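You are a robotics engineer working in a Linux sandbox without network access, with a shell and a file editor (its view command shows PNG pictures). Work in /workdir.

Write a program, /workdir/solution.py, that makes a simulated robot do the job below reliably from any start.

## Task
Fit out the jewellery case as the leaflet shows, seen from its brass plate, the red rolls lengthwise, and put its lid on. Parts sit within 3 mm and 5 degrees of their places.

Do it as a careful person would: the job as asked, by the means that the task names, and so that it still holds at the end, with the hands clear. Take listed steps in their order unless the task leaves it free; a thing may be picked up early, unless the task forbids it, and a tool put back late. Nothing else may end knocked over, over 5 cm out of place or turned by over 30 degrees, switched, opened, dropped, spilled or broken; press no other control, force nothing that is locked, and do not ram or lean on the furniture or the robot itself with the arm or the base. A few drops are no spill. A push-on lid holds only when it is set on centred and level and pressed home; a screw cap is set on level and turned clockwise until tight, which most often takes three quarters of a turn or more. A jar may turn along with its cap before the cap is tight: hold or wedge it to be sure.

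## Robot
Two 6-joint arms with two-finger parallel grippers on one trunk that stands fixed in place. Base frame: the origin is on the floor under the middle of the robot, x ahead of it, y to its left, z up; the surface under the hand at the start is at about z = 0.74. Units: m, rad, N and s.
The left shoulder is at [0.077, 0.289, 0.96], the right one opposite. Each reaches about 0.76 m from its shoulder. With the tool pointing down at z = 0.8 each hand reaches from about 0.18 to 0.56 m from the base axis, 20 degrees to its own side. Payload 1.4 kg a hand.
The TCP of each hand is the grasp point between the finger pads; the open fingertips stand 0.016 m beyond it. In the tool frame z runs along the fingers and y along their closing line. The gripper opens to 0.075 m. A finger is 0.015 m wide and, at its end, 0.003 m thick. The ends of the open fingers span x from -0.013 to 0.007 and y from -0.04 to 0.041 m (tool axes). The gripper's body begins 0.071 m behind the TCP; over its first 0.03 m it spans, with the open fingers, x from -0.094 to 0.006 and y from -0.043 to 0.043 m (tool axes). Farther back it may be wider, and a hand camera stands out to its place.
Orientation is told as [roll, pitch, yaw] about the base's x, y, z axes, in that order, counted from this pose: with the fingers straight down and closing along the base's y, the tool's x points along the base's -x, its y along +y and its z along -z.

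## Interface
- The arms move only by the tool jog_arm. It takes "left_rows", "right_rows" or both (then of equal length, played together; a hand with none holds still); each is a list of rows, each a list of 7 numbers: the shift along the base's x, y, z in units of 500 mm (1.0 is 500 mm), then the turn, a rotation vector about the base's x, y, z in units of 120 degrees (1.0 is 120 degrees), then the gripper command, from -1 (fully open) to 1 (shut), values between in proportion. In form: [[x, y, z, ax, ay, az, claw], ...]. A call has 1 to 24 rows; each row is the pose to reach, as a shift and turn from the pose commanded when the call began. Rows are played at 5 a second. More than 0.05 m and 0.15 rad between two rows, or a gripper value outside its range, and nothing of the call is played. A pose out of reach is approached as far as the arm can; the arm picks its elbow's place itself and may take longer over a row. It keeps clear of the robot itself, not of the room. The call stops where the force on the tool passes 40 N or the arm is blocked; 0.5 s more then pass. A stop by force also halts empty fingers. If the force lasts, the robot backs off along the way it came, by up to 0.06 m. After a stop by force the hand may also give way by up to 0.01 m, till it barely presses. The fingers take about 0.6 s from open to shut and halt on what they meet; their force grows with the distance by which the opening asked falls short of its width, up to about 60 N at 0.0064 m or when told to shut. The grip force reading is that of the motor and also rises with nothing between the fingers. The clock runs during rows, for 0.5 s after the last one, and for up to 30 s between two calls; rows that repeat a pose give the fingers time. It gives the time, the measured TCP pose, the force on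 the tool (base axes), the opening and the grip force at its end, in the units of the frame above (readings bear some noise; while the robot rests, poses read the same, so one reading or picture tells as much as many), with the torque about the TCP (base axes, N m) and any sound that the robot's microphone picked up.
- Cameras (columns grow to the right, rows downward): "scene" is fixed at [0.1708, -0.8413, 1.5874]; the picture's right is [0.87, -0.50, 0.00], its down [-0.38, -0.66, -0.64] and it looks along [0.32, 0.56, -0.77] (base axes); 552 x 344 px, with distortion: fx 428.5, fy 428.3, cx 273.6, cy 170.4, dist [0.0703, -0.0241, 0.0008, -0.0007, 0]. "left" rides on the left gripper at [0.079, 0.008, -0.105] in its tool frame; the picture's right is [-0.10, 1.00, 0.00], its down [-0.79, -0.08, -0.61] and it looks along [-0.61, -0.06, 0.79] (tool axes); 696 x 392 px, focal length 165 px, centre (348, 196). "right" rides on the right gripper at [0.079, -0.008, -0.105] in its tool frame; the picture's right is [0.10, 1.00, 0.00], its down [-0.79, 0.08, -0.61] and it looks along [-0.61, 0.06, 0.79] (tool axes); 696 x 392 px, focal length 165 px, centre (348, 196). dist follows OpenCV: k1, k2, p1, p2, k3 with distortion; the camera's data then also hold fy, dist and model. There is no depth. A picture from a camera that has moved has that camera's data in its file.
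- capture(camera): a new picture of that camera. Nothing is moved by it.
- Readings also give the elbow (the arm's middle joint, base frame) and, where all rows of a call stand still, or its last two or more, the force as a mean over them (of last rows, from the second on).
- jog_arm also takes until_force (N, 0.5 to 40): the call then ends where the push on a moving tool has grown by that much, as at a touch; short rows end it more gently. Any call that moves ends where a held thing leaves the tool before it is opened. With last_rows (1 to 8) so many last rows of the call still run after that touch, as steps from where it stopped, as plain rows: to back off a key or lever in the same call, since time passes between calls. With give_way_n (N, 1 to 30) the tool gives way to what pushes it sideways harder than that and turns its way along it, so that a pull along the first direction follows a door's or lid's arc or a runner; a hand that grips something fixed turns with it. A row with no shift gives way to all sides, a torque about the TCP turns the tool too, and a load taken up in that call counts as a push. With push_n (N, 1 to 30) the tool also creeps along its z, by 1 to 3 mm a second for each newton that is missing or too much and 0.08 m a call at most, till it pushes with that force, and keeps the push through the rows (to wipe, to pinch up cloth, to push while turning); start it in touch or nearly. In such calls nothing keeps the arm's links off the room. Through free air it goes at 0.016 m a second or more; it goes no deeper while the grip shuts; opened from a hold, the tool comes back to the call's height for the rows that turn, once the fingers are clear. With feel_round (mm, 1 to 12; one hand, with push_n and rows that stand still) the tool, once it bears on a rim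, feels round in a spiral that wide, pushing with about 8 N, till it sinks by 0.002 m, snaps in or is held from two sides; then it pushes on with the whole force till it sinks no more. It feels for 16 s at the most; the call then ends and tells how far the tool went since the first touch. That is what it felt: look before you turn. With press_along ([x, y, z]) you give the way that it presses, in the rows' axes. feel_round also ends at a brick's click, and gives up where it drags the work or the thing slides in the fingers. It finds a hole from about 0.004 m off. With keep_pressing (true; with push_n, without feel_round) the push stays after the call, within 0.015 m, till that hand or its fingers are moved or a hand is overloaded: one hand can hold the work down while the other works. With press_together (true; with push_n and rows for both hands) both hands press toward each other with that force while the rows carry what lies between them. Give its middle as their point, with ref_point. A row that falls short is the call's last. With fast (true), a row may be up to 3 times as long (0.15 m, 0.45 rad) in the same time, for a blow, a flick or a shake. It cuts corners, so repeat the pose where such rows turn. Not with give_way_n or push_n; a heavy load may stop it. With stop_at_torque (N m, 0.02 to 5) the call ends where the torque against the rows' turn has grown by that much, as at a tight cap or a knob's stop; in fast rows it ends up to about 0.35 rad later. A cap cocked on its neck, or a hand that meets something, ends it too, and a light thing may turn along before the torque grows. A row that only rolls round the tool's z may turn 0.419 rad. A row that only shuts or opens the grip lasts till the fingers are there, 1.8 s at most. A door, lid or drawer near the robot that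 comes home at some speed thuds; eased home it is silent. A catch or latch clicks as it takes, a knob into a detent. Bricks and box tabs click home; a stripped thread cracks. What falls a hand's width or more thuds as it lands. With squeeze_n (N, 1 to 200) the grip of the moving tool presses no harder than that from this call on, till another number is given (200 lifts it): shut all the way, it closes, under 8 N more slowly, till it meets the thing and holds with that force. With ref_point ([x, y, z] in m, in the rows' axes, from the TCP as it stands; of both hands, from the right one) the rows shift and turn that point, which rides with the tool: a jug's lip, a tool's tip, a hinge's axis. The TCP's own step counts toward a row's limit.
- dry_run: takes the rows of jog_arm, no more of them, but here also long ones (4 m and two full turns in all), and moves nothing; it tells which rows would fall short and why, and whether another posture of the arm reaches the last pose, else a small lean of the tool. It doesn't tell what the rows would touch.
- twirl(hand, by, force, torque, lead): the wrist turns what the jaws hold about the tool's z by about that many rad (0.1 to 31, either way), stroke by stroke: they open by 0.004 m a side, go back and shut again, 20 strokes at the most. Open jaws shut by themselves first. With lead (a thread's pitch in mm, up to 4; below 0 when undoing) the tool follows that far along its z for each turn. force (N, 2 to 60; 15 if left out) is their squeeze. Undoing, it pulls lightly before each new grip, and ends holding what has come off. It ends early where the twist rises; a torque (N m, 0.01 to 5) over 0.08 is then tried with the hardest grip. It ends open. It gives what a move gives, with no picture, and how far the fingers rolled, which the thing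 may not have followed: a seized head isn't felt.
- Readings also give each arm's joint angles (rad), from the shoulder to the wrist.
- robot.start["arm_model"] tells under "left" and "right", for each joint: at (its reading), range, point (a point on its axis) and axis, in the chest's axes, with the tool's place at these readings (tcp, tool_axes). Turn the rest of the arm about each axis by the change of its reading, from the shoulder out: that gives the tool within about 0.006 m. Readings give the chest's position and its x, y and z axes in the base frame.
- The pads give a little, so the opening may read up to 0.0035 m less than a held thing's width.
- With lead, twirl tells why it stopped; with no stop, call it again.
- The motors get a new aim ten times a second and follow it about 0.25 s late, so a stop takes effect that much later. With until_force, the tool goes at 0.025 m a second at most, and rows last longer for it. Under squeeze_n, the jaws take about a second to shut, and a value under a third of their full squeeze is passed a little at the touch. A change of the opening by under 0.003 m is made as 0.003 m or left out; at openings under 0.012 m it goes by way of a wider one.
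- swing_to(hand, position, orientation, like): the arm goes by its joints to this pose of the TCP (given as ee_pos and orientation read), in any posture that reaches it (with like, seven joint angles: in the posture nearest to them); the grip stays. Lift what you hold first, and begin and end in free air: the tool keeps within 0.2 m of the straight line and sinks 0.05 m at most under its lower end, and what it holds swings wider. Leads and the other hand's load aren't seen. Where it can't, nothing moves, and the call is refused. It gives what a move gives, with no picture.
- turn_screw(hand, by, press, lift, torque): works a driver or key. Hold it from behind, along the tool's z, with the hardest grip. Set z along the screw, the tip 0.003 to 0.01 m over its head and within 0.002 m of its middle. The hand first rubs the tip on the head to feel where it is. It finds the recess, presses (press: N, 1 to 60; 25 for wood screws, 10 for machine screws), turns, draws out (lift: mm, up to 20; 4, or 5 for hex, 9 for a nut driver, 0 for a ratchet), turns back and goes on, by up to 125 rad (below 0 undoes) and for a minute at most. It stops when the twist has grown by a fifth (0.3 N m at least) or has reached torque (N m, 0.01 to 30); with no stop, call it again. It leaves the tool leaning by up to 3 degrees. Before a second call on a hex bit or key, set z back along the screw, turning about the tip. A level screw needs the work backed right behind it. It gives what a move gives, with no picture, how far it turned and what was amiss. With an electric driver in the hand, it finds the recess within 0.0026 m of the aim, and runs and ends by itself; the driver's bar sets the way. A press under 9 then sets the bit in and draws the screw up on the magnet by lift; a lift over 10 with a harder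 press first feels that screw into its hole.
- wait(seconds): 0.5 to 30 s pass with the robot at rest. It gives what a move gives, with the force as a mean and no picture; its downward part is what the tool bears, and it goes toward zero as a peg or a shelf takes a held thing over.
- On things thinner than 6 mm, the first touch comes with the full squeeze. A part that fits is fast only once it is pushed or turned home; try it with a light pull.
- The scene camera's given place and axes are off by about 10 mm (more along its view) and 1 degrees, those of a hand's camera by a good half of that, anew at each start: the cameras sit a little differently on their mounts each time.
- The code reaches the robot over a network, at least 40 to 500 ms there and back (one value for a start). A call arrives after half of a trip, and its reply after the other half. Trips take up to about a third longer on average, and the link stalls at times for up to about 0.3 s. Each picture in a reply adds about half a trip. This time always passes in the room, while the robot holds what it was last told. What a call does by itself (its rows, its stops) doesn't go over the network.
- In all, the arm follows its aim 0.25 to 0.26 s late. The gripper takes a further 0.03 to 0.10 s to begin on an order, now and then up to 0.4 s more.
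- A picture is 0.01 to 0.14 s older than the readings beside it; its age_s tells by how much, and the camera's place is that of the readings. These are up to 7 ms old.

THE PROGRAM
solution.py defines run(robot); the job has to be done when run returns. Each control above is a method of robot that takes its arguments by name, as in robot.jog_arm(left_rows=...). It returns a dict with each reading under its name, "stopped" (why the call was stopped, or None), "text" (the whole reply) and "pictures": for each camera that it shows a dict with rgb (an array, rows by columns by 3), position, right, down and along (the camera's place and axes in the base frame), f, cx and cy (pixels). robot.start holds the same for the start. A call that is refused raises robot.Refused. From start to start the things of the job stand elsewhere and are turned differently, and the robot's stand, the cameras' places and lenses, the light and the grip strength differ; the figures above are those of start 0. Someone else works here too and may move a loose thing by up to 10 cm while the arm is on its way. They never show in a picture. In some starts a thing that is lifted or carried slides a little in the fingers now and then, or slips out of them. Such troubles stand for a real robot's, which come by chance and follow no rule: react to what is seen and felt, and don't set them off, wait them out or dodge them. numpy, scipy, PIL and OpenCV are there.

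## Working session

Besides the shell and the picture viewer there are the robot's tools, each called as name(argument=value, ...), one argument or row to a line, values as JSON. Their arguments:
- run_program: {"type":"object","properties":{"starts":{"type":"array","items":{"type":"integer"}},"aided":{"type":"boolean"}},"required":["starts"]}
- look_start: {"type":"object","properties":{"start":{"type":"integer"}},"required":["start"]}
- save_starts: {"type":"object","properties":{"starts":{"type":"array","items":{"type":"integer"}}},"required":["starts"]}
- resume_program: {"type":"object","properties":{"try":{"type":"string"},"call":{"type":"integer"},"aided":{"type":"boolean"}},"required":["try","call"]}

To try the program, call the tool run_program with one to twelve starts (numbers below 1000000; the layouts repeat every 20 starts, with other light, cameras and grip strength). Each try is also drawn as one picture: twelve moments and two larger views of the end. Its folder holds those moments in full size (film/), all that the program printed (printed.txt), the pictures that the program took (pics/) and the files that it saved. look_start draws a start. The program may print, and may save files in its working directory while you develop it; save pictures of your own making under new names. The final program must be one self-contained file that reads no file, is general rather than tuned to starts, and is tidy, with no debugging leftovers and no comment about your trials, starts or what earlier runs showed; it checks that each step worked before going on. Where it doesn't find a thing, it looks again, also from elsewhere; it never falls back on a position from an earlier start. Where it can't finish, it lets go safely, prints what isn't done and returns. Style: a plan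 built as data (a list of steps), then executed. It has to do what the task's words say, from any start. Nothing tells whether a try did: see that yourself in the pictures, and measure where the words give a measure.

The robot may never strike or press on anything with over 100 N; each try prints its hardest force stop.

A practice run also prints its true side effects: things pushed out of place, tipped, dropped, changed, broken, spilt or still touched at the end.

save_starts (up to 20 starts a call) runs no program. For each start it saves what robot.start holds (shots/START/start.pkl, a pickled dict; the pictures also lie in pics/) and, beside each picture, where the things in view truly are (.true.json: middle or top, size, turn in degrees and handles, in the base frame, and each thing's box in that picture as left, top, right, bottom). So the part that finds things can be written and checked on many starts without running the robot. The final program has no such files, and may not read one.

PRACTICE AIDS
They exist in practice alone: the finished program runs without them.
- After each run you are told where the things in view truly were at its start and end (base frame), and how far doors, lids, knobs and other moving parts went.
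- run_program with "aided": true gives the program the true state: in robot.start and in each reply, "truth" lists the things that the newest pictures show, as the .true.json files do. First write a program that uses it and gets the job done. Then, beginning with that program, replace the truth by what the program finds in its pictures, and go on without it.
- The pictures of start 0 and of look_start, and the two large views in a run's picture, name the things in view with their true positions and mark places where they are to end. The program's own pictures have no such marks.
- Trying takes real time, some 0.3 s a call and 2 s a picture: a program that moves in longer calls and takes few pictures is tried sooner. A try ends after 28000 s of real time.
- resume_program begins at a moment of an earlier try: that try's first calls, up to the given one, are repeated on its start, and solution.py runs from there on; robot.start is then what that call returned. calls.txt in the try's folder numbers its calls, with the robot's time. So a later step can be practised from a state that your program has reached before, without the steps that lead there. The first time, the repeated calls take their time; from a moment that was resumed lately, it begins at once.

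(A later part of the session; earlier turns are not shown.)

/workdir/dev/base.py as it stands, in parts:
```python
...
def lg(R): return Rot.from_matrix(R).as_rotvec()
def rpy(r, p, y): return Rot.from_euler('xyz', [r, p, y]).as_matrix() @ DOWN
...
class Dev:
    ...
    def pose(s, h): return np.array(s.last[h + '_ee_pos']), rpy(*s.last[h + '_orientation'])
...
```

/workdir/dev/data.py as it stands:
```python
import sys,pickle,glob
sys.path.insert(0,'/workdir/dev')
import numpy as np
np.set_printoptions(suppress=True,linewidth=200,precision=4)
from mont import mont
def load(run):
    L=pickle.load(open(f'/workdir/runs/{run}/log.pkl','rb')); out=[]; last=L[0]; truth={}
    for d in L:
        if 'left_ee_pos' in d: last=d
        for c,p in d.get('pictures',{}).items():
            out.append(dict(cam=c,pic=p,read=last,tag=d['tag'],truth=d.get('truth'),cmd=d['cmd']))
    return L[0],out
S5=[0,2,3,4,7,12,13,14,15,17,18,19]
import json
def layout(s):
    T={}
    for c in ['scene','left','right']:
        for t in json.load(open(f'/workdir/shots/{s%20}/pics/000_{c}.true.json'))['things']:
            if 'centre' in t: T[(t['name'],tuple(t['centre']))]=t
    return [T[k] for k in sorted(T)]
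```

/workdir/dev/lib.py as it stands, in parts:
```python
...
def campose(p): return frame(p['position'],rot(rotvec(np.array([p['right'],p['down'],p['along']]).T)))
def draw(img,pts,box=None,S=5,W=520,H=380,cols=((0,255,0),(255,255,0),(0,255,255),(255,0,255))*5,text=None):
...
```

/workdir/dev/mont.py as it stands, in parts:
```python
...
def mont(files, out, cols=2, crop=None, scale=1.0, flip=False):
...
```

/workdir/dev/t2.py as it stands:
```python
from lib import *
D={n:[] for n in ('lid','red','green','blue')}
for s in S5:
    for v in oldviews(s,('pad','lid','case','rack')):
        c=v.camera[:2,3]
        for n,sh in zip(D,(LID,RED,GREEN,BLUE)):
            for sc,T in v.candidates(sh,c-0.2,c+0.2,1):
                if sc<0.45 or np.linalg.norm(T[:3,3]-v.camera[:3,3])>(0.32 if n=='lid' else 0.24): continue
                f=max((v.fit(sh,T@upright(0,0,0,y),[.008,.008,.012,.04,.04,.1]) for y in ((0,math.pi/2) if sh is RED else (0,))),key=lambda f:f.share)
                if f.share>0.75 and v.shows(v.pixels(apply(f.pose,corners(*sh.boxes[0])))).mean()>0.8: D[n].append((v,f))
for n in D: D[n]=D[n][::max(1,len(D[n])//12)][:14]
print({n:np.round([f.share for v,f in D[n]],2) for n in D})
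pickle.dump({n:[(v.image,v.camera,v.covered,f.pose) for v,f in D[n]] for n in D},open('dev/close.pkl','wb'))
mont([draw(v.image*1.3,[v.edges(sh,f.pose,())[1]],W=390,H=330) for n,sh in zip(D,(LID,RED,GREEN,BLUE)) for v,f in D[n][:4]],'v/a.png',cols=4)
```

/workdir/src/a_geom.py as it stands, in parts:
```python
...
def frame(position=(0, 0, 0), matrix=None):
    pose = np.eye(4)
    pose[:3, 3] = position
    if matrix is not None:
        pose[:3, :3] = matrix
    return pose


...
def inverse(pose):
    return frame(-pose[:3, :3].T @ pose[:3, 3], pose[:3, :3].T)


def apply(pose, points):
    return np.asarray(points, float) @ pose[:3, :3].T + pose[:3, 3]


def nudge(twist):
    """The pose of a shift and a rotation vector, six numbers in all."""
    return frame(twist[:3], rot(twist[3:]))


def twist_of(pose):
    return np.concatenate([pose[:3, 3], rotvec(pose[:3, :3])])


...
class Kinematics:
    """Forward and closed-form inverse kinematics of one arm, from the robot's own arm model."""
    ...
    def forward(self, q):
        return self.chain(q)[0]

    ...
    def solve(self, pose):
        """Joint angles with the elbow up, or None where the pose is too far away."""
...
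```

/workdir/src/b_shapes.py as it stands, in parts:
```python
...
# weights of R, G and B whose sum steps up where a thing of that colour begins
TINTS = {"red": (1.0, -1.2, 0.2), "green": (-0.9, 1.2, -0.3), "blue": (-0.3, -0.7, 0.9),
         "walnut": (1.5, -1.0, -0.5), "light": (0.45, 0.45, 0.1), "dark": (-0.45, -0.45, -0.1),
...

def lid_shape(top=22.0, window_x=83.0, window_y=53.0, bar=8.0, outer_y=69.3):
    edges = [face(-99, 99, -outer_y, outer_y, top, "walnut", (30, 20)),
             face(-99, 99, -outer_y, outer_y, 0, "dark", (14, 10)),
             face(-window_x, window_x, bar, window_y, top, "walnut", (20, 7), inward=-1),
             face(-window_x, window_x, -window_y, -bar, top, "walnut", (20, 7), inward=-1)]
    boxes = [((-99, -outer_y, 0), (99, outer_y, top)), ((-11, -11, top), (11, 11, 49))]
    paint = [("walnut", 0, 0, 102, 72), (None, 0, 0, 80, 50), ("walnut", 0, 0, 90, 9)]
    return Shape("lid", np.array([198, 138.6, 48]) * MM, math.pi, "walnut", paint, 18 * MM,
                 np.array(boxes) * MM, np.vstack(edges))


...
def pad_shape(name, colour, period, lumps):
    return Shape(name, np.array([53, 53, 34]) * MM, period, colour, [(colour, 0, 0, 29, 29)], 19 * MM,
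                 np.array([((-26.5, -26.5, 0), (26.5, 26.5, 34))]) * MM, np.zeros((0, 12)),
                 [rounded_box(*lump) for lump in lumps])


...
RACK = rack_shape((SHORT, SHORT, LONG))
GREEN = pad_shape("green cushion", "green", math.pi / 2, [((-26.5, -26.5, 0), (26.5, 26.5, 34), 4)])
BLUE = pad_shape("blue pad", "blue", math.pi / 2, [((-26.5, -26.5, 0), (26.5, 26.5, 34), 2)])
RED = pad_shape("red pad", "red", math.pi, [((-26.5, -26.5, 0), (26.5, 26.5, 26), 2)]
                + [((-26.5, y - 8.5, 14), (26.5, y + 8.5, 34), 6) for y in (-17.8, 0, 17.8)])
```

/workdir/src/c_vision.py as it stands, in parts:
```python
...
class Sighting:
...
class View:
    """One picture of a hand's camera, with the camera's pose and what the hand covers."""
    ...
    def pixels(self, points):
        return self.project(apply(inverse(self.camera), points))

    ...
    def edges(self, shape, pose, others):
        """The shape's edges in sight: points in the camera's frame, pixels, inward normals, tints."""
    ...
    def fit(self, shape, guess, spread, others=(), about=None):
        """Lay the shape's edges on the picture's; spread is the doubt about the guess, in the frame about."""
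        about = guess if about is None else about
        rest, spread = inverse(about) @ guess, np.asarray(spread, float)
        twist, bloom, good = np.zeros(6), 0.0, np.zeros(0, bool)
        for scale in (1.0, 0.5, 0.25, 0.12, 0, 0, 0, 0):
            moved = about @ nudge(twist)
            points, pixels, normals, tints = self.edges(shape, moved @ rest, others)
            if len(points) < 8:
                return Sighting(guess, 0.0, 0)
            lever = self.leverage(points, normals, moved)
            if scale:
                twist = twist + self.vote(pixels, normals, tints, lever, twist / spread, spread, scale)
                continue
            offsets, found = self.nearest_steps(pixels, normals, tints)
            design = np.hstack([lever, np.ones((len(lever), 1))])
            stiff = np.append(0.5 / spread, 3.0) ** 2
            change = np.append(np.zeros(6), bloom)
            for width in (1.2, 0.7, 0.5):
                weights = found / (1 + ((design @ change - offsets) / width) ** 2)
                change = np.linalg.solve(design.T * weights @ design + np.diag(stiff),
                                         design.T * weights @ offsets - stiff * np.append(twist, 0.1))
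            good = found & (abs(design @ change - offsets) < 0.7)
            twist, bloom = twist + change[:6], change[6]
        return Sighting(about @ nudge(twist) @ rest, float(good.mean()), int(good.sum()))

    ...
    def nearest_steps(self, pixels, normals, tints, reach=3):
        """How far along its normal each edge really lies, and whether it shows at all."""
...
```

View /workdir/v/a.png

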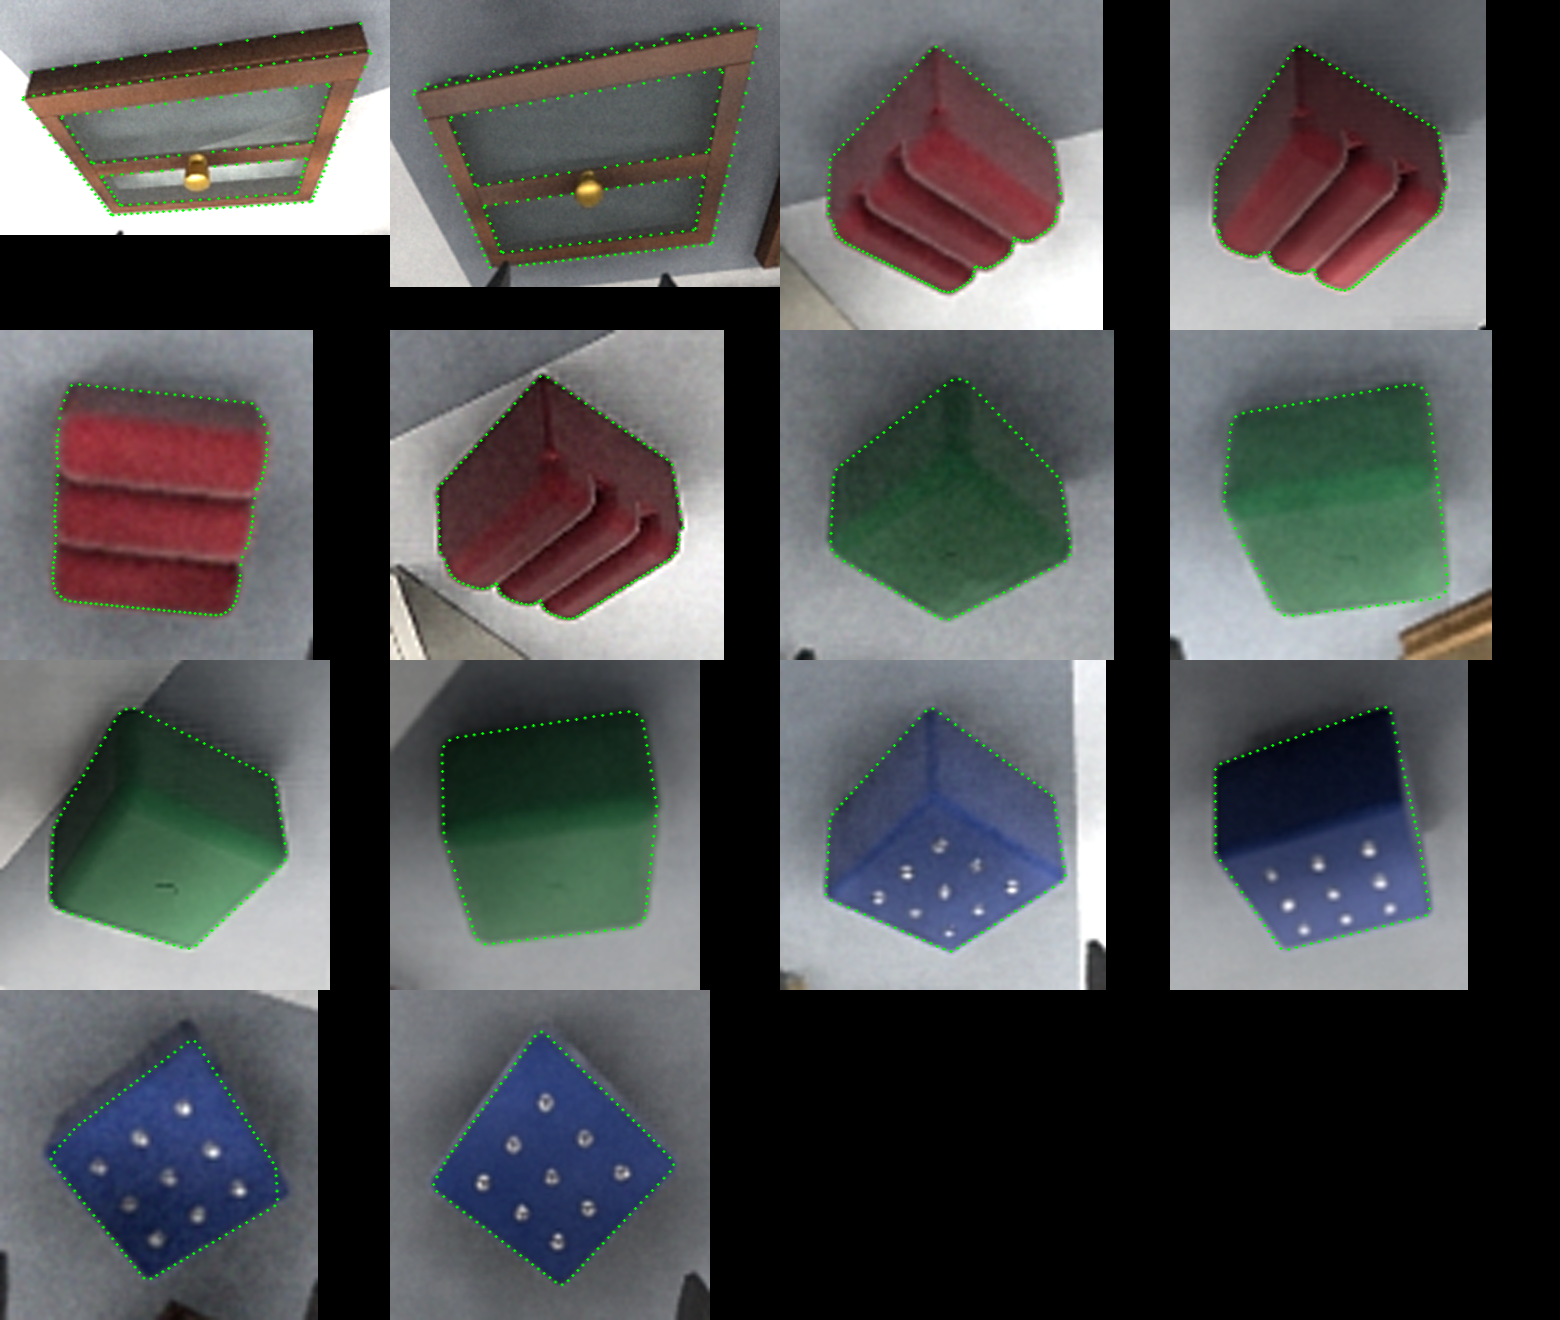

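```bash
cd /workdir; python - <<'E'
import re
s=open('src/b_shapes.py').read()
s=s.replace('"red": (1.0, -1.2, 0.2), "green": (-0.9, 1.2, -0.3), "blue": (-0.3, -0.7, 0.9)','"red": (0.4, -1.0, 0.0), "green": (-1.0, 0.6, -0.2), "blue": (-0.55, -0.6, 0.55)')
open('src/b_shapes.py','w').write(s)
E
sed -i 's/(0.32 if n==.lid. else 0.24)/(0.42 if n=="lid" else 0.24)/; s/c-0.2,c+0.2,1/c-0.3,c+0.3,1/; s/f.share>0.75/f.share>0.7/' dev/t2.py; python dev/t2.py
cat > dev/t3.py <<'E'
from lib import *
D=pickle.load(open('dev/close.pkl','rb'))
def mk(n,x):
    if n=='lid': return lid_shape(*x)
    if n=='red': return pad_shape(n,n,1,[((-26.5,-x[5],0),(26.5,x[5],26),x[1])]+[((-x[6],y-x[3],14),(x[6],y+x[3],x[0]),x[2]) for y in (-x[4],0,x[4])])
    return pad_shape(n,n,1,[((-26.5,-26.5,0),(26.5,26.5,x[0]),x[1])])
X=dict(lid=[22,83,53,8,69.3],red=[34,2,6,8.5,17.8,26.5,26.5],green=[34,4.],blue=[33,2.])
for n in sys.argv[1:]:
    V=[]
    for im,c,cov,T in D[n]:
        v=View(im,165.4,(347.5,195.5),c); v.covered=cov; v.T=T; V.append(v)
    def cost(x,keep=False):
        sh=mk(n,x); C=[]
        for v in V:
            f=v.fit(sh,v.T,[.002,.002,.003,.015,.015,.015]); _,px,nr,ti=v.edges(sh,f.pose,()); o,ok=v.nearest_steps(px,nr,ti); b=np.median(o[ok])
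            C.append((np.where(ok,np.log1p(np.minimum(((o-b)/0.4)**2,16)),2.8).mean(),b,f.share))
            if keep: v.T=f.pose
        return np.mean(C,0)
    x=np.array(X[n],float)
    for st in (1,1,0.7,0.5,0.4):
        for j in range(len(x)):
            e=np.eye(len(x))[j]*st; a,b,c=cost(x-e)[0],cost(x,True)[0],cost(x+e)[0]; k=a-2*b+c
            x+=e*(np.clip(0.5*(a-c)/k,-1.2,1.2) if k>0 else np.sign(a-c)); x=np.maximum(x,1.05)
        print(n,x.round(2),cost(x,True))
    if n=='lid': mont([draw(v.image*1.3,[v.edges(mk(n,x),v.T,())[1],v.pixels(apply(v.T,[(0.01*math.cos(a),0.01*math.sin(a),z) for a in np.arange(0,6.28,.5) for z in (0.048,)]))],W=700,H=450) for v in sorted(V,key=lambda v:np.linalg.norm(v.T[:3,3]-v.camera[:3,3]))[:4]],'v/a.png',cols=2)
E
(python dev/t3.py lid green blue > v/o1.txt &  python dev/t3.py red > v/o2.txt; wait); tail -n 20 v/o1.txt v/o2.txt
```

```text
{'lid': array([0.93, 0.86, 0.97, 0.98, 0.96, 0.94, 0.91, 0.92, 0.86, 0.95, 0.75, 0.96]), 'red': array([0.99, 1.  , 0.99, 0.91, 0.99, 0.88, 0.87, 0.93, 0.89, 0.86, 0.82, 0.88, 0.98, 0.97]), 'green': array([0.99, 0.96, 0.97, 1.  , 1.  , 1.  , 0.94, 1.  , 0.92, 0.99, 0.86, 0.84, 0.93]), 'blue': array([1.  , 0.89, 0.94, 1.  , 0.88, 0.98, 0.89, 0.8 , 0.92, 0.94, 1.  ])}
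==> v/o1.txt <==
lid [23.   83.11 54.2   8.8  69.91] [0.3056 0.3327 0.9649]
lid [23.14 83.51 54.35  8.8  69.94] [0.2946 0.2867 0.9652]
lid [23.32 83.64 54.45  8.75 69.94] [0.2915 0.2564 0.9643]
lid [23.4  83.71 54.51  8.72 69.91] [0.2886 0.2427 0.9651]
lid [23.43 83.76 54.55  8.64 69.77] [0.3889 0.1992 0.9441]
green [33.57  5.2 ] [ 0.2666 -0.2427  0.959 ]
green [33.96  5.39] [ 0.2558 -0.1257  0.9658]
green [34.07  5.45] [ 0.2593 -0.1112  0.9632]
green [34.11  5.43] [ 0.2584 -0.1062  0.9607]
green [34.13  5.48] [ 0.2556 -0.1117  0.965 ]
blue [34.2   1.57] [ 0.3469 -0.0645  0.9323]
blue [34.07  1.26] [ 0.3503 -0.0817  0.9333]
blue [33.9   1.41] [ 0.3478 -0.1138  0.9323]
blue [34.03  2.01] [ 0.3496 -0.1246  0.9323]
blue [34.09  1.91] [ 0.3468 -0.0873  0.9323]

==> v/o2.txt <==
red [34.33  1.05  5.66  8.64 17.95 26.63 26.37] [ 0.3445 -0.0584  0.9347]
red [34.45  1.05  5.57  8.52 17.97 26.61 26.27] [ 0.3406 -0.0623  0.9318]
red [34.46  1.16  5.44  8.45 17.95 26.59 26.21] [ 0.3404 -0.0569  0.9361]
red [34.32  1.27  5.29  8.35 17.88 26.41 25.95] [ 1.1475 -0.2353  0.6384]
numpy/_core/fromnumeric.py:3860: RuntimeWarning: Mean of empty slice.
  return _methods._mean(a, axis=axis, dtype=dtype,
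numpy/_core/_methods.py:144: RuntimeWarning: invalid value encountered in scalar divide
  ret = ret.dtype.type(ret / rcount)
/workdir/src/c_vision.py:68: RuntimeWarning: overflow encountered in cast
  order = cv2.convexHull(pixels.astype(np.float32), returnPoints=False)[:, 0]
numpy/linalg/_linalg.py:2828: RuntimeWarning: overflow encountered in multiply
  s = (x.conj() * x).real
numpy/_core/function_base.py:162: RuntimeWarning: invalid value encountered in multiply
  y *= step
/workdir/src/c_vision.py:75: RuntimeWarning: invalid value encountered in cast
  index = np.minimum(at.astype(int), len(ring) - 2)
Traceback (most recent call last):
  File "/workdir/dev/t3.py", line 22, in <module>
    e=np.eye(len(x))[j]*st; a,b,c=cost(x-e)[0],cost(x,True)[0],cost(x+e)[0]; k=a-2*b+c
                                                               ~~~~^^^^^
  File "/workdir/dev/t3.py", line 15, in cost
    f=v.fit(sh,v.T,[.002,.002,.003,.015,.015,.015]); _,px,nr,ti=v.edges(sh,f.pose,()); o,ok=v.nearest_steps(px,nr,ti); b=np.median(o[ok])
  File "/workdir/src/c_vision.py", line 126, in fit
    points, pixels, normals, tints = self.edges(shape, moved @ rest, others)
                                     ~~~~~~~~~~^^^^^^^^^^^^^^^^^^^^^^^^^^^^^
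  File "/workdir/src/c_vision.py", line 92, in edges
    rows = np.vstack([rows, self.outline(shape, local)])
                            ~~~~~~~~~~~~^^^^^^^^^^^^^^
  File "/workdir/src/c_vision.py", line 76, in outline
    step = ring[index + 1] - ring[index]
           ~~~~^^^^^^^^^^^
IndexError: index -9223372036854775807 is out of bounds for axis 0 with size 3
```

View /workdir/v/a.png

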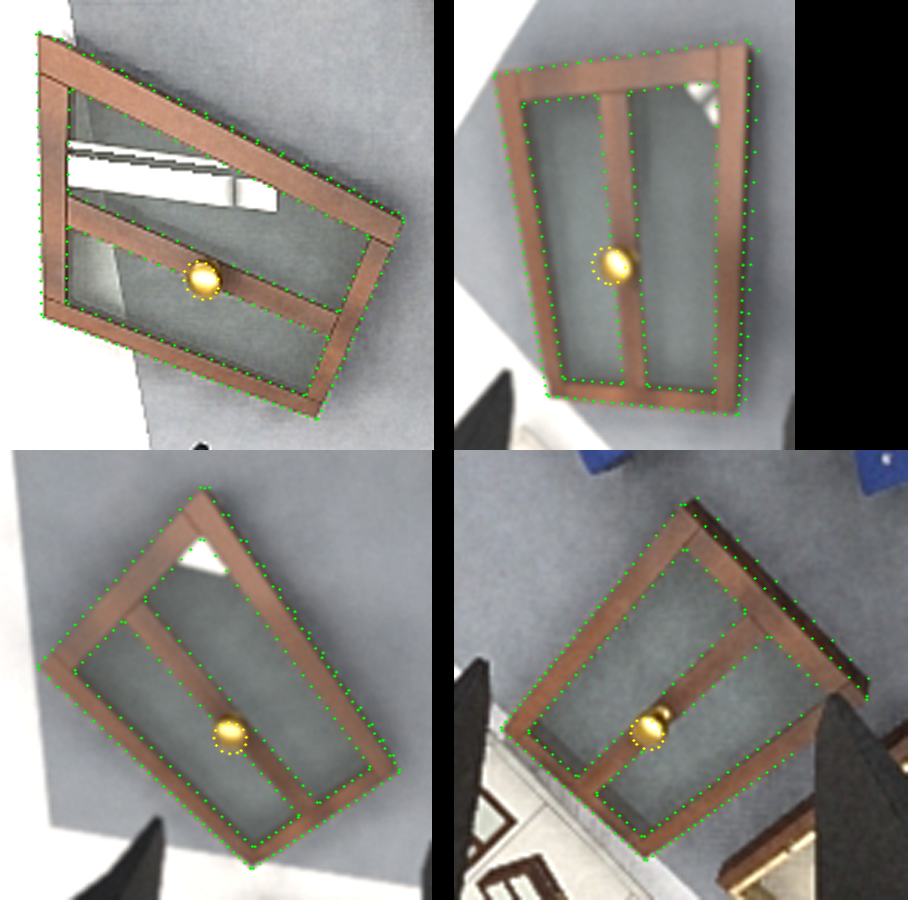

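```bash
cd /workdir; python - <<'E'
s=open('src/b_shapes.py').read()
s=s.replace('def lid_shape(top=22.0, window_x=83.0, window_y=53.0, bar=8.0, outer_y=69.3):\n','def lid_shape():\n    outer_y, top, window_x, window_y, bar = 69.5, 23.0, 83.5, 54.1, 8.8\n')
s=s.replace('34), 4)])','34), 5.4)])').replace('34), 2)])','34), 1.7)])').replace('26), 2)]','26), 1.1)]').replace('y + 8.5, 34), 6) for y in (-17.8, 0, 17.8)','y + 8.5, 34.2), 5.5) for y in (-17.9, 0, 17.9)')
open('src/b_shapes.py','w').write(s)
s=open('src/c_vision.py').read()
s=s.replace('return Sighting(about @ nudge(twist) @ rest,','return Sighting(nudge(twist_of(about @ nudge(twist) @ rest)),')
open('src/c_vision.py','w').write(s)
E
cat > dev/rep.py <<'E'

def run(robot):
    D=Dev(robot); h='right'; K=Kinematics(robot.start['arm_model'][h],np.array([0,0,.96])); rng=np.random.default_rng(1)
    def play(qs):
        p0,R0=D.cmd[h]; Ts=[K.forward(q) for q in qs]
        D.last=robot.jog_arm(right_rows=[[*map(float,(t[:3,3]-p0)/0.5),*map(float,lg(t[:3,:3]@R0.T)/math.radians(120)),-1.0] for t in Ts]); D.cmd[h]=(Ts[-1][:3,3],Ts[-1][:3,:3])
        return K.solve(frame(*D.pose(h)))
    q0=K.solve(frame(*D.cmd[h])); qt=K.solve(frame((0.46,-0.22,0.88),rpy(0,-0.2,0.5)))
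    q=play([q0+(qt-q0)*i/12 for i in range(1,13)]+[qt]*2)
    lag=np.array([5,22,14,10,12,8])*1e-3
    prof={'fast':[-4,1,1,1],'hold':[-3,-3,1,1,1],'ramp':[-4,-4,-2.5,-1.2,0,1,1,1],'dith':[4,-3.2,2.5,-1.9,1.4,-1,0.5,0],'relax':[-4,-4,1.5,1.5,0.3,0.3]}
    np.set_printoptions(precision=1,suppress=True,linewidth=150)
    for mask in ([0,0,0,1,1,1],[1,1,1,1,1,1]):
        m=np.array(mask)
        for n,p in prof.items():
            E=[]
            for i in range(12):
                c=np.where(m,qt+rng.normal(size=6)*0.004,q); a=np.maximum(lag,0.01)
                q=play([c+m*(a*(k-1)+lag if n!='dith' else a*k) for k in p]); E.append(np.r_[q-c,K.forward(q)[:3,3]-K.forward(c)[:3,3]]*1e3)
            E=np.array(E)[1:]; print(sum(mask),n,'mean',E.mean(0)[:6],'sd',E.std(0)[:6],E.std(0)[6:].round(2).tolist())
E
cat src/a_geom.py dev/base.py dev/rep.py > solution.py
```

```text
(no output)
```

run_program(
  starts=[5,8],
  aided=true,
)

```text
start 5: the program crashed; ended at 116 s after 62 calls; force stops 0; side effects: none; picture: runs/007_start5/film.png
truly, at the start (base frame, m): walnut jewellery case middle [0.445, -0.123, 0.755], turned -1.0 degrees; long divider middle [0.527, 0.148, 0.757], turned -90.0 degrees; short divider middle [0.447, 0.148, 0.757], turned -90.0 degrees; short divider middle [0.487, 0.148, 0.757], turned -90.0 degrees; red ring pad middle [0.265, -0.021, 0.757], turned -156.0 degrees; red ring pad middle [0.261, -0.195, 0.757], turned -153.0 degrees; green brooch cushion middle [0.328, 0.215, 0.757], turned 178.0 degrees; blue stud pad middle [0.304, -0.312, 0.757], turned -124.0 degrees; blue stud pad middle [0.358, 0.076, 0.757], turned 6.0 degrees; glazed case lid middle [0.567, -0.36, 0.764], turned 107.0 degrees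; divider rack middle [0.487, 0.148, 0.746], turned -90.0 degrees
truly, at the end (base frame, m): walnut jewellery case middle [0.445, -0.123, 0.755], turned -1.0 degrees; long divider middle [0.527, 0.148, 0.757], turned -90.0 degrees; short divider middle [0.447, 0.148, 0.757], turned -90.0 degrees; short divider middle [0.487, 0.148, 0.757], turned -90.0 degrees; red ring pad middle [0.265, -0.021, 0.757], turned -156.0 degrees; red ring pad middle [0.261, -0.195, 0.757], turned -153.0 degrees; green brooch cushion middle [0.328, 0.215, 0.757], turned 178.0 degrees; blue stud pad middle [0.304, -0.312, 0.757], turned -124.0 degrees; blue stud pad middle [0.358, 0.076, 0.757], turned 6.0 degrees; glazed case lid middle [0.567, -0.36, 0.764], turned 107.0 degrees; divider rack middle [0.487, 0.148, 0.746], turned -90.0 degrees; leaflet middle [0.717, 0.03, 0.873], turned -95.0 degrees
3 fast mean [ 0.2  0.1 -0.1  3.5  0.1 -0. ] sd [1.1 1.6 2.3 3.7 1.5 2.8] [0.47, 0.55, 0.12]
3 hold mean [-0.1 -0.   0.2  0.7 -0.9 -2.2] sd [1.1 1.1 1.2 2.9 1.7 2.8] [0.66, 0.5, 0.25]
3 ramp mean [ 0.1  0.1  0.4 -3.4 -0.3 -0.7] sd [1.2 1.1 1.7 2.6 2.4 2.6] [0.6, 0.34, 0.29]
3 dith mean [-0.1 -0.1  0.6  2.2  4.2  1.3] sd [1.3 0.9 2.2 3.7 1.2 1.8] [0.62, 0.63, 0.31]
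3 relax mean [ 0.1 -0.1  1.2 -4.8 -0.2 -2.4] sd [1.  1.  2.3 2.9 1.  1.6] [0.51, 0.4, 0.56]
Traceback (most recent call last):
  File "solution.py", line 205, in run
    q=play([c+m*(a*(k-1)+lag if n!='dith' else a*k) for k in p]); E.append(np.r_[q-c,K.forward(q)[:3,3]-K.forward(c)[:3,3]]*1e3)
  File "solution.py", line 192, in play
    D.last=robot.jog_arm(right_rows=[[*map(float,(t[:3,3]-p0)/0.5),*map(float,lg(t[:3,:3]@R0.T)/math.radians(120)),-1.0] for t in Ts]); D.cmd[h]=(Ts[-1][:3,3],Ts[-1][:3,:3])
           ~~~~~~~~~~~~~^^^^^^^^^^^^^^^^^^^^^^^^^^^^^^^^^^^^^^^^^^^^^^^^^^^^^^^^^^^^^^^^^^^^^^^^^^^^^^^^^^^^^^^^^^^^^^^^^^^^^^^^^^^^^^
Refused: row 1 steps farther than a row can; nothing moved

start 8: the program crashed; ended at 134 s after 62 calls; force stops 0; side effects: none; picture: runs/007_start8/film.png
truly, at the start (base frame, m): walnut jewellery case middle [0.519, -0.17, 0.755], turned 7.0 degrees; long divider middle [0.578, 0.091, 0.757], turned -58.0 degrees; short divider middle [0.511, 0.049, 0.757], turned -58.0 degrees; short divider middle [0.544, 0.07, 0.757], turned -58.0 degrees; red ring pad middle [0.404, 0.224, 0.757], turned -105.0 degrees; red ring pad middle [0.322, -0.155, 0.757], turned 176.0 degrees; green brooch cushion middle [0.341, 0.076, 0.757], turned 66.0 degrees; blue stud pad middle [0.33, -0.239, 0.757], turned -161.0 degrees; blue stud pad middle [0.317, -0.024, 0.757], turned -39.0 degrees; glazed case lid middle [0.506, -0.392, 0.764], turned 90.0 degrees; divider rack middle [0.544, 0.07, 0.746], turned -58.0 degrees
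truly, at the end (base frame, m): walnut jewellery case middle [0.519, -0.17, 0.755], turned 7.0 degrees; long divider middle [0.578, 0.091, 0.757], turned -58.0 degrees; short divider middle [0.511, 0.049, 0.757], turned -58.0 degrees; short divider middle [0.544, 0.07, 0.757], turned -58.0 degrees; red ring pad middle [0.404, 0.224, 0.757], turned -105.0 degrees; red ring pad middle [0.322, -0.155, 0.757], turned 176.0 degrees; green brooch cushion middle [0.341, 0.076, 0.757], turned 66.0 degrees; blue stud pad middle [0.33, -0.239, 0.757], turned -161.0 degrees; blue stud pad middle [0.317, -0.024, 0.757], turned -39.0 degrees; glazed case lid middle [0.506, -0.392, 0.764], turned 90.0 degrees; divider rack middle [0.544, 0.07, 0.746], turned -58.0 degrees; leaflet middle [0.78, -0.084, 0.873], turned -91.0 degrees
3 fast mean [-0.2 -0.   0.6 -2.7  2.2 -3.9] sd [1.1 0.9 1.8 4.5 1.8 2.8] [0.89, 0.32, 0.21]
3 hold mean [ 0.3 -0.   0.6 -3.1  1.8 -1.3] sd [1.1 0.6 1.2 4.1 1.4 1.7] [0.87, 0.5, 0.26]
3 ramp mean [ 0.1  0.  -0.   0.1  2.8 -1.2] sd [1.  1.2 1.7 3.  1.6 2.5] [0.77, 0.36, 0.14]
3 dith mean [ 0.2 -0.1  0.6  0.3  1.5  0.9] sd [1.3 0.8 1.8 3.2 1.7 2.8] [0.52, 0.44, 0.38]
3 relax mean [-0.1 -0.   0.4 -2.3  2.3 -1.2] sd [1.1 0.8 0.8 2.7 1.6 1.8] [0.6, 0.39, 0.16]
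Traceback (most recent call last):
  File "solution.py", line 205, in run
    q=play([c+m*(a*(k-1)+lag if n!='dith' else a*k) for k in p]); E.append(np.r_[q-c,K.forward(q)[:3,3]-K.forward(c)[:3,3]]*1e3)
  File "solution.py", line 192, in play
    D.last=robot.jog_arm(right_rows=[[*map(float,(t[:3,3]-p0)/0.5),*map(float,lg(t[:3,:3]@R0.T)/math.radians(120)),-1.0] for t in Ts]); D.cmd[h]=(Ts[-1][:3,3],Ts[-1][:3,:3])
           ~~~~~~~~~~~~~^^^^^^^^^^^^^^^^^^^^^^^^^^^^^^^^^^^^^^^^^^^^^^^^^^^^^^^^^^^^^^^^^^^^^^^^^^^^^^^^^^^^^^^^^^^^^^^^^^^^^^^^^^^^^^
Refused: row 1 steps farther than a row can; nothing moved
```

```bash
cd /workdir; cat > dev/t4.py <<'E'
from lib import *
for s in (7,13):
    st,P=load(f'005_start{s}'); h='right'; K=Kinematics(st['arm_model'][h],np.array([0,0,.96])); A=[];B=[];C=[]
    for p in P:
        if p['cam']!=h: continue
        r=p['read']; T=frame(r[h+'_ee_pos'],rpy(*r[h+'_orientation'])); F=K.forward(np.array(r[h+'_joint angles'])[K.JOINTS]); c=campose(p['pic'])
        A.append(twist_of(inverse(T)@F)); M=nudge(np.array([0.0793,-0.0079,-0.1054,-0.5334,-0.4838,1.4149])); B.append(twist_of(inverse(T)@c@inverse(M))); C.append(twist_of(inverse(F)@c@inverse(M)))
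    for n,X in (('pose-fk',A),('pose-cam',B),('fk-cam',C)): print(n,(np.mean(X,0)*1e3).round(2),(np.std(X,0)*1e3).round(2))
print({k:v for k,v in p['pic'].items() if k!='rgb'}); print(r['text'][:900])
L=pickle.load(open('runs/005_start7/log.pkl','rb'))
for d in L[5:14]:
    if 'left_ee_pos' in d: print(d['left_joint angles'],d['left_ee_pos'],d['left_orientation'],d['chest position'])
E
python dev/t4.py
```

```text
pose-fk [-0.13 -0.24 -0.13  0.39 -0.39  0.33] [0.32 0.19 0.18 0.63 1.17 1.08]
pose-cam [-1.08  0.32  0.52 -0.76 -0.38 -1.26] [0.23 0.3  0.27 0.63 0.74 1.09]
fk-cam [-0.95  0.57  0.65 -1.15  0.01 -1.59] [0.45 0.38 0.23 0.74 1.18 1.21]
pose-fk [ 0.07  0.03  0.08  0.54  0.41 -0.23] [0.38 0.27 0.25 0.83 1.51 0.89]
pose-cam [ 0.72 -0.37  0.55  1.85  0.6  -0.39] [0.32 0.26 0.42 0.65 1.28 0.82]
fk-cam [ 0.65 -0.4   0.47  1.3   0.2  -0.15] [0.42 0.43 0.5  0.62 1.23 1.04]
{'position': array([0.2387, 0.4581, 1.7176]), 'right': array([-0.9194, -0.3934,  0.    ]), 'down': array([-0.3392,  0.7928, -0.5064]), 'along': array([ 0.1992, -0.4656, -0.8623]), 'f': 385.9, 'cx': 273.6, 'cy': 170.4, 'fy': 385.7, 'dist': array([ 0.0703, -0.0241,  0.0008, -0.0007,  0.    ]), 'model': 'radial', 'age_s': 0.103}
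t: 52.0
left_ee_pos: [0.2817, 0.4216, 0.9672]
left_orientation: [0.009, 0.005, 0.004]
left_wrist_force: [1.3, 0.6, 1.1]
left_mean force: [1.47, 0.61, 0.25]
left_moment: [0.06, -0.02, 0.03]
left_grip_width: 0.0749
left_finger_force: 0.1
left_joint angles: [-0.424, 0.08, 0.0, 1.794, 1.267, 1.581, -0.419]
left_elbow: [0.097, 0.3168, 1.223]
right_ee_pos: [0.3029, -0.4533, 0.949]
right_orientation: [-0.007, 0.0, -0.011]
right_wrist_force: [2.7, -1.8, 0.9]
right_mean force: [3.17, -1.57, 0.7]
right_moment: [-0.06, 0.0, -0.03]
right_grip_width: 0.0
right_finger_force: 39.5
right_joint angles: [-0.489, 0.206, 0.0, 1.721, 1.211, 1.578, -0.478]
right_elbow: [0.125, -0.3349, 1.218]
right joints allow a turn about the tool's z of: [2.618, -1.571]
chest position: [0.0001, -0.0001, 0.9599]
chest axes: [[1.0, 0.0, 0.0], [0.0, 1.0, 0.0], [0.0, 0.0, 1.0]]
[-0.426, 0.087, 0.0, 1.784, 1.279, 1.58, -0.422] [0.2822, 0.4223, 0.9682] [0.004, 0.01, 0.005] [0.0001, -0.0001, 0.9601]
[-0.426, 0.087, 0.0, 1.784, 1.279, 1.58, -0.422] [0.282, 0.4222, 0.9681] [0.004, 0.01, 0.005] [0.0001, -0.0001, 0.9601]
[-0.428, 0.087, 0.0, 1.785, 1.279, 1.58, -0.422] [0.2818, 0.4222, 0.9681] [0.004, 0.012, 0.005] [0.0001, -0.0001, 0.9601]
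[-0.426, 0.087, 0.0, 1.785, 1.279, 1.578, -0.422] [0.2818, 0.422, 0.9681] [0.004, 0.012, 0.003] [0.0001, -0.0001, 0.9601]
```

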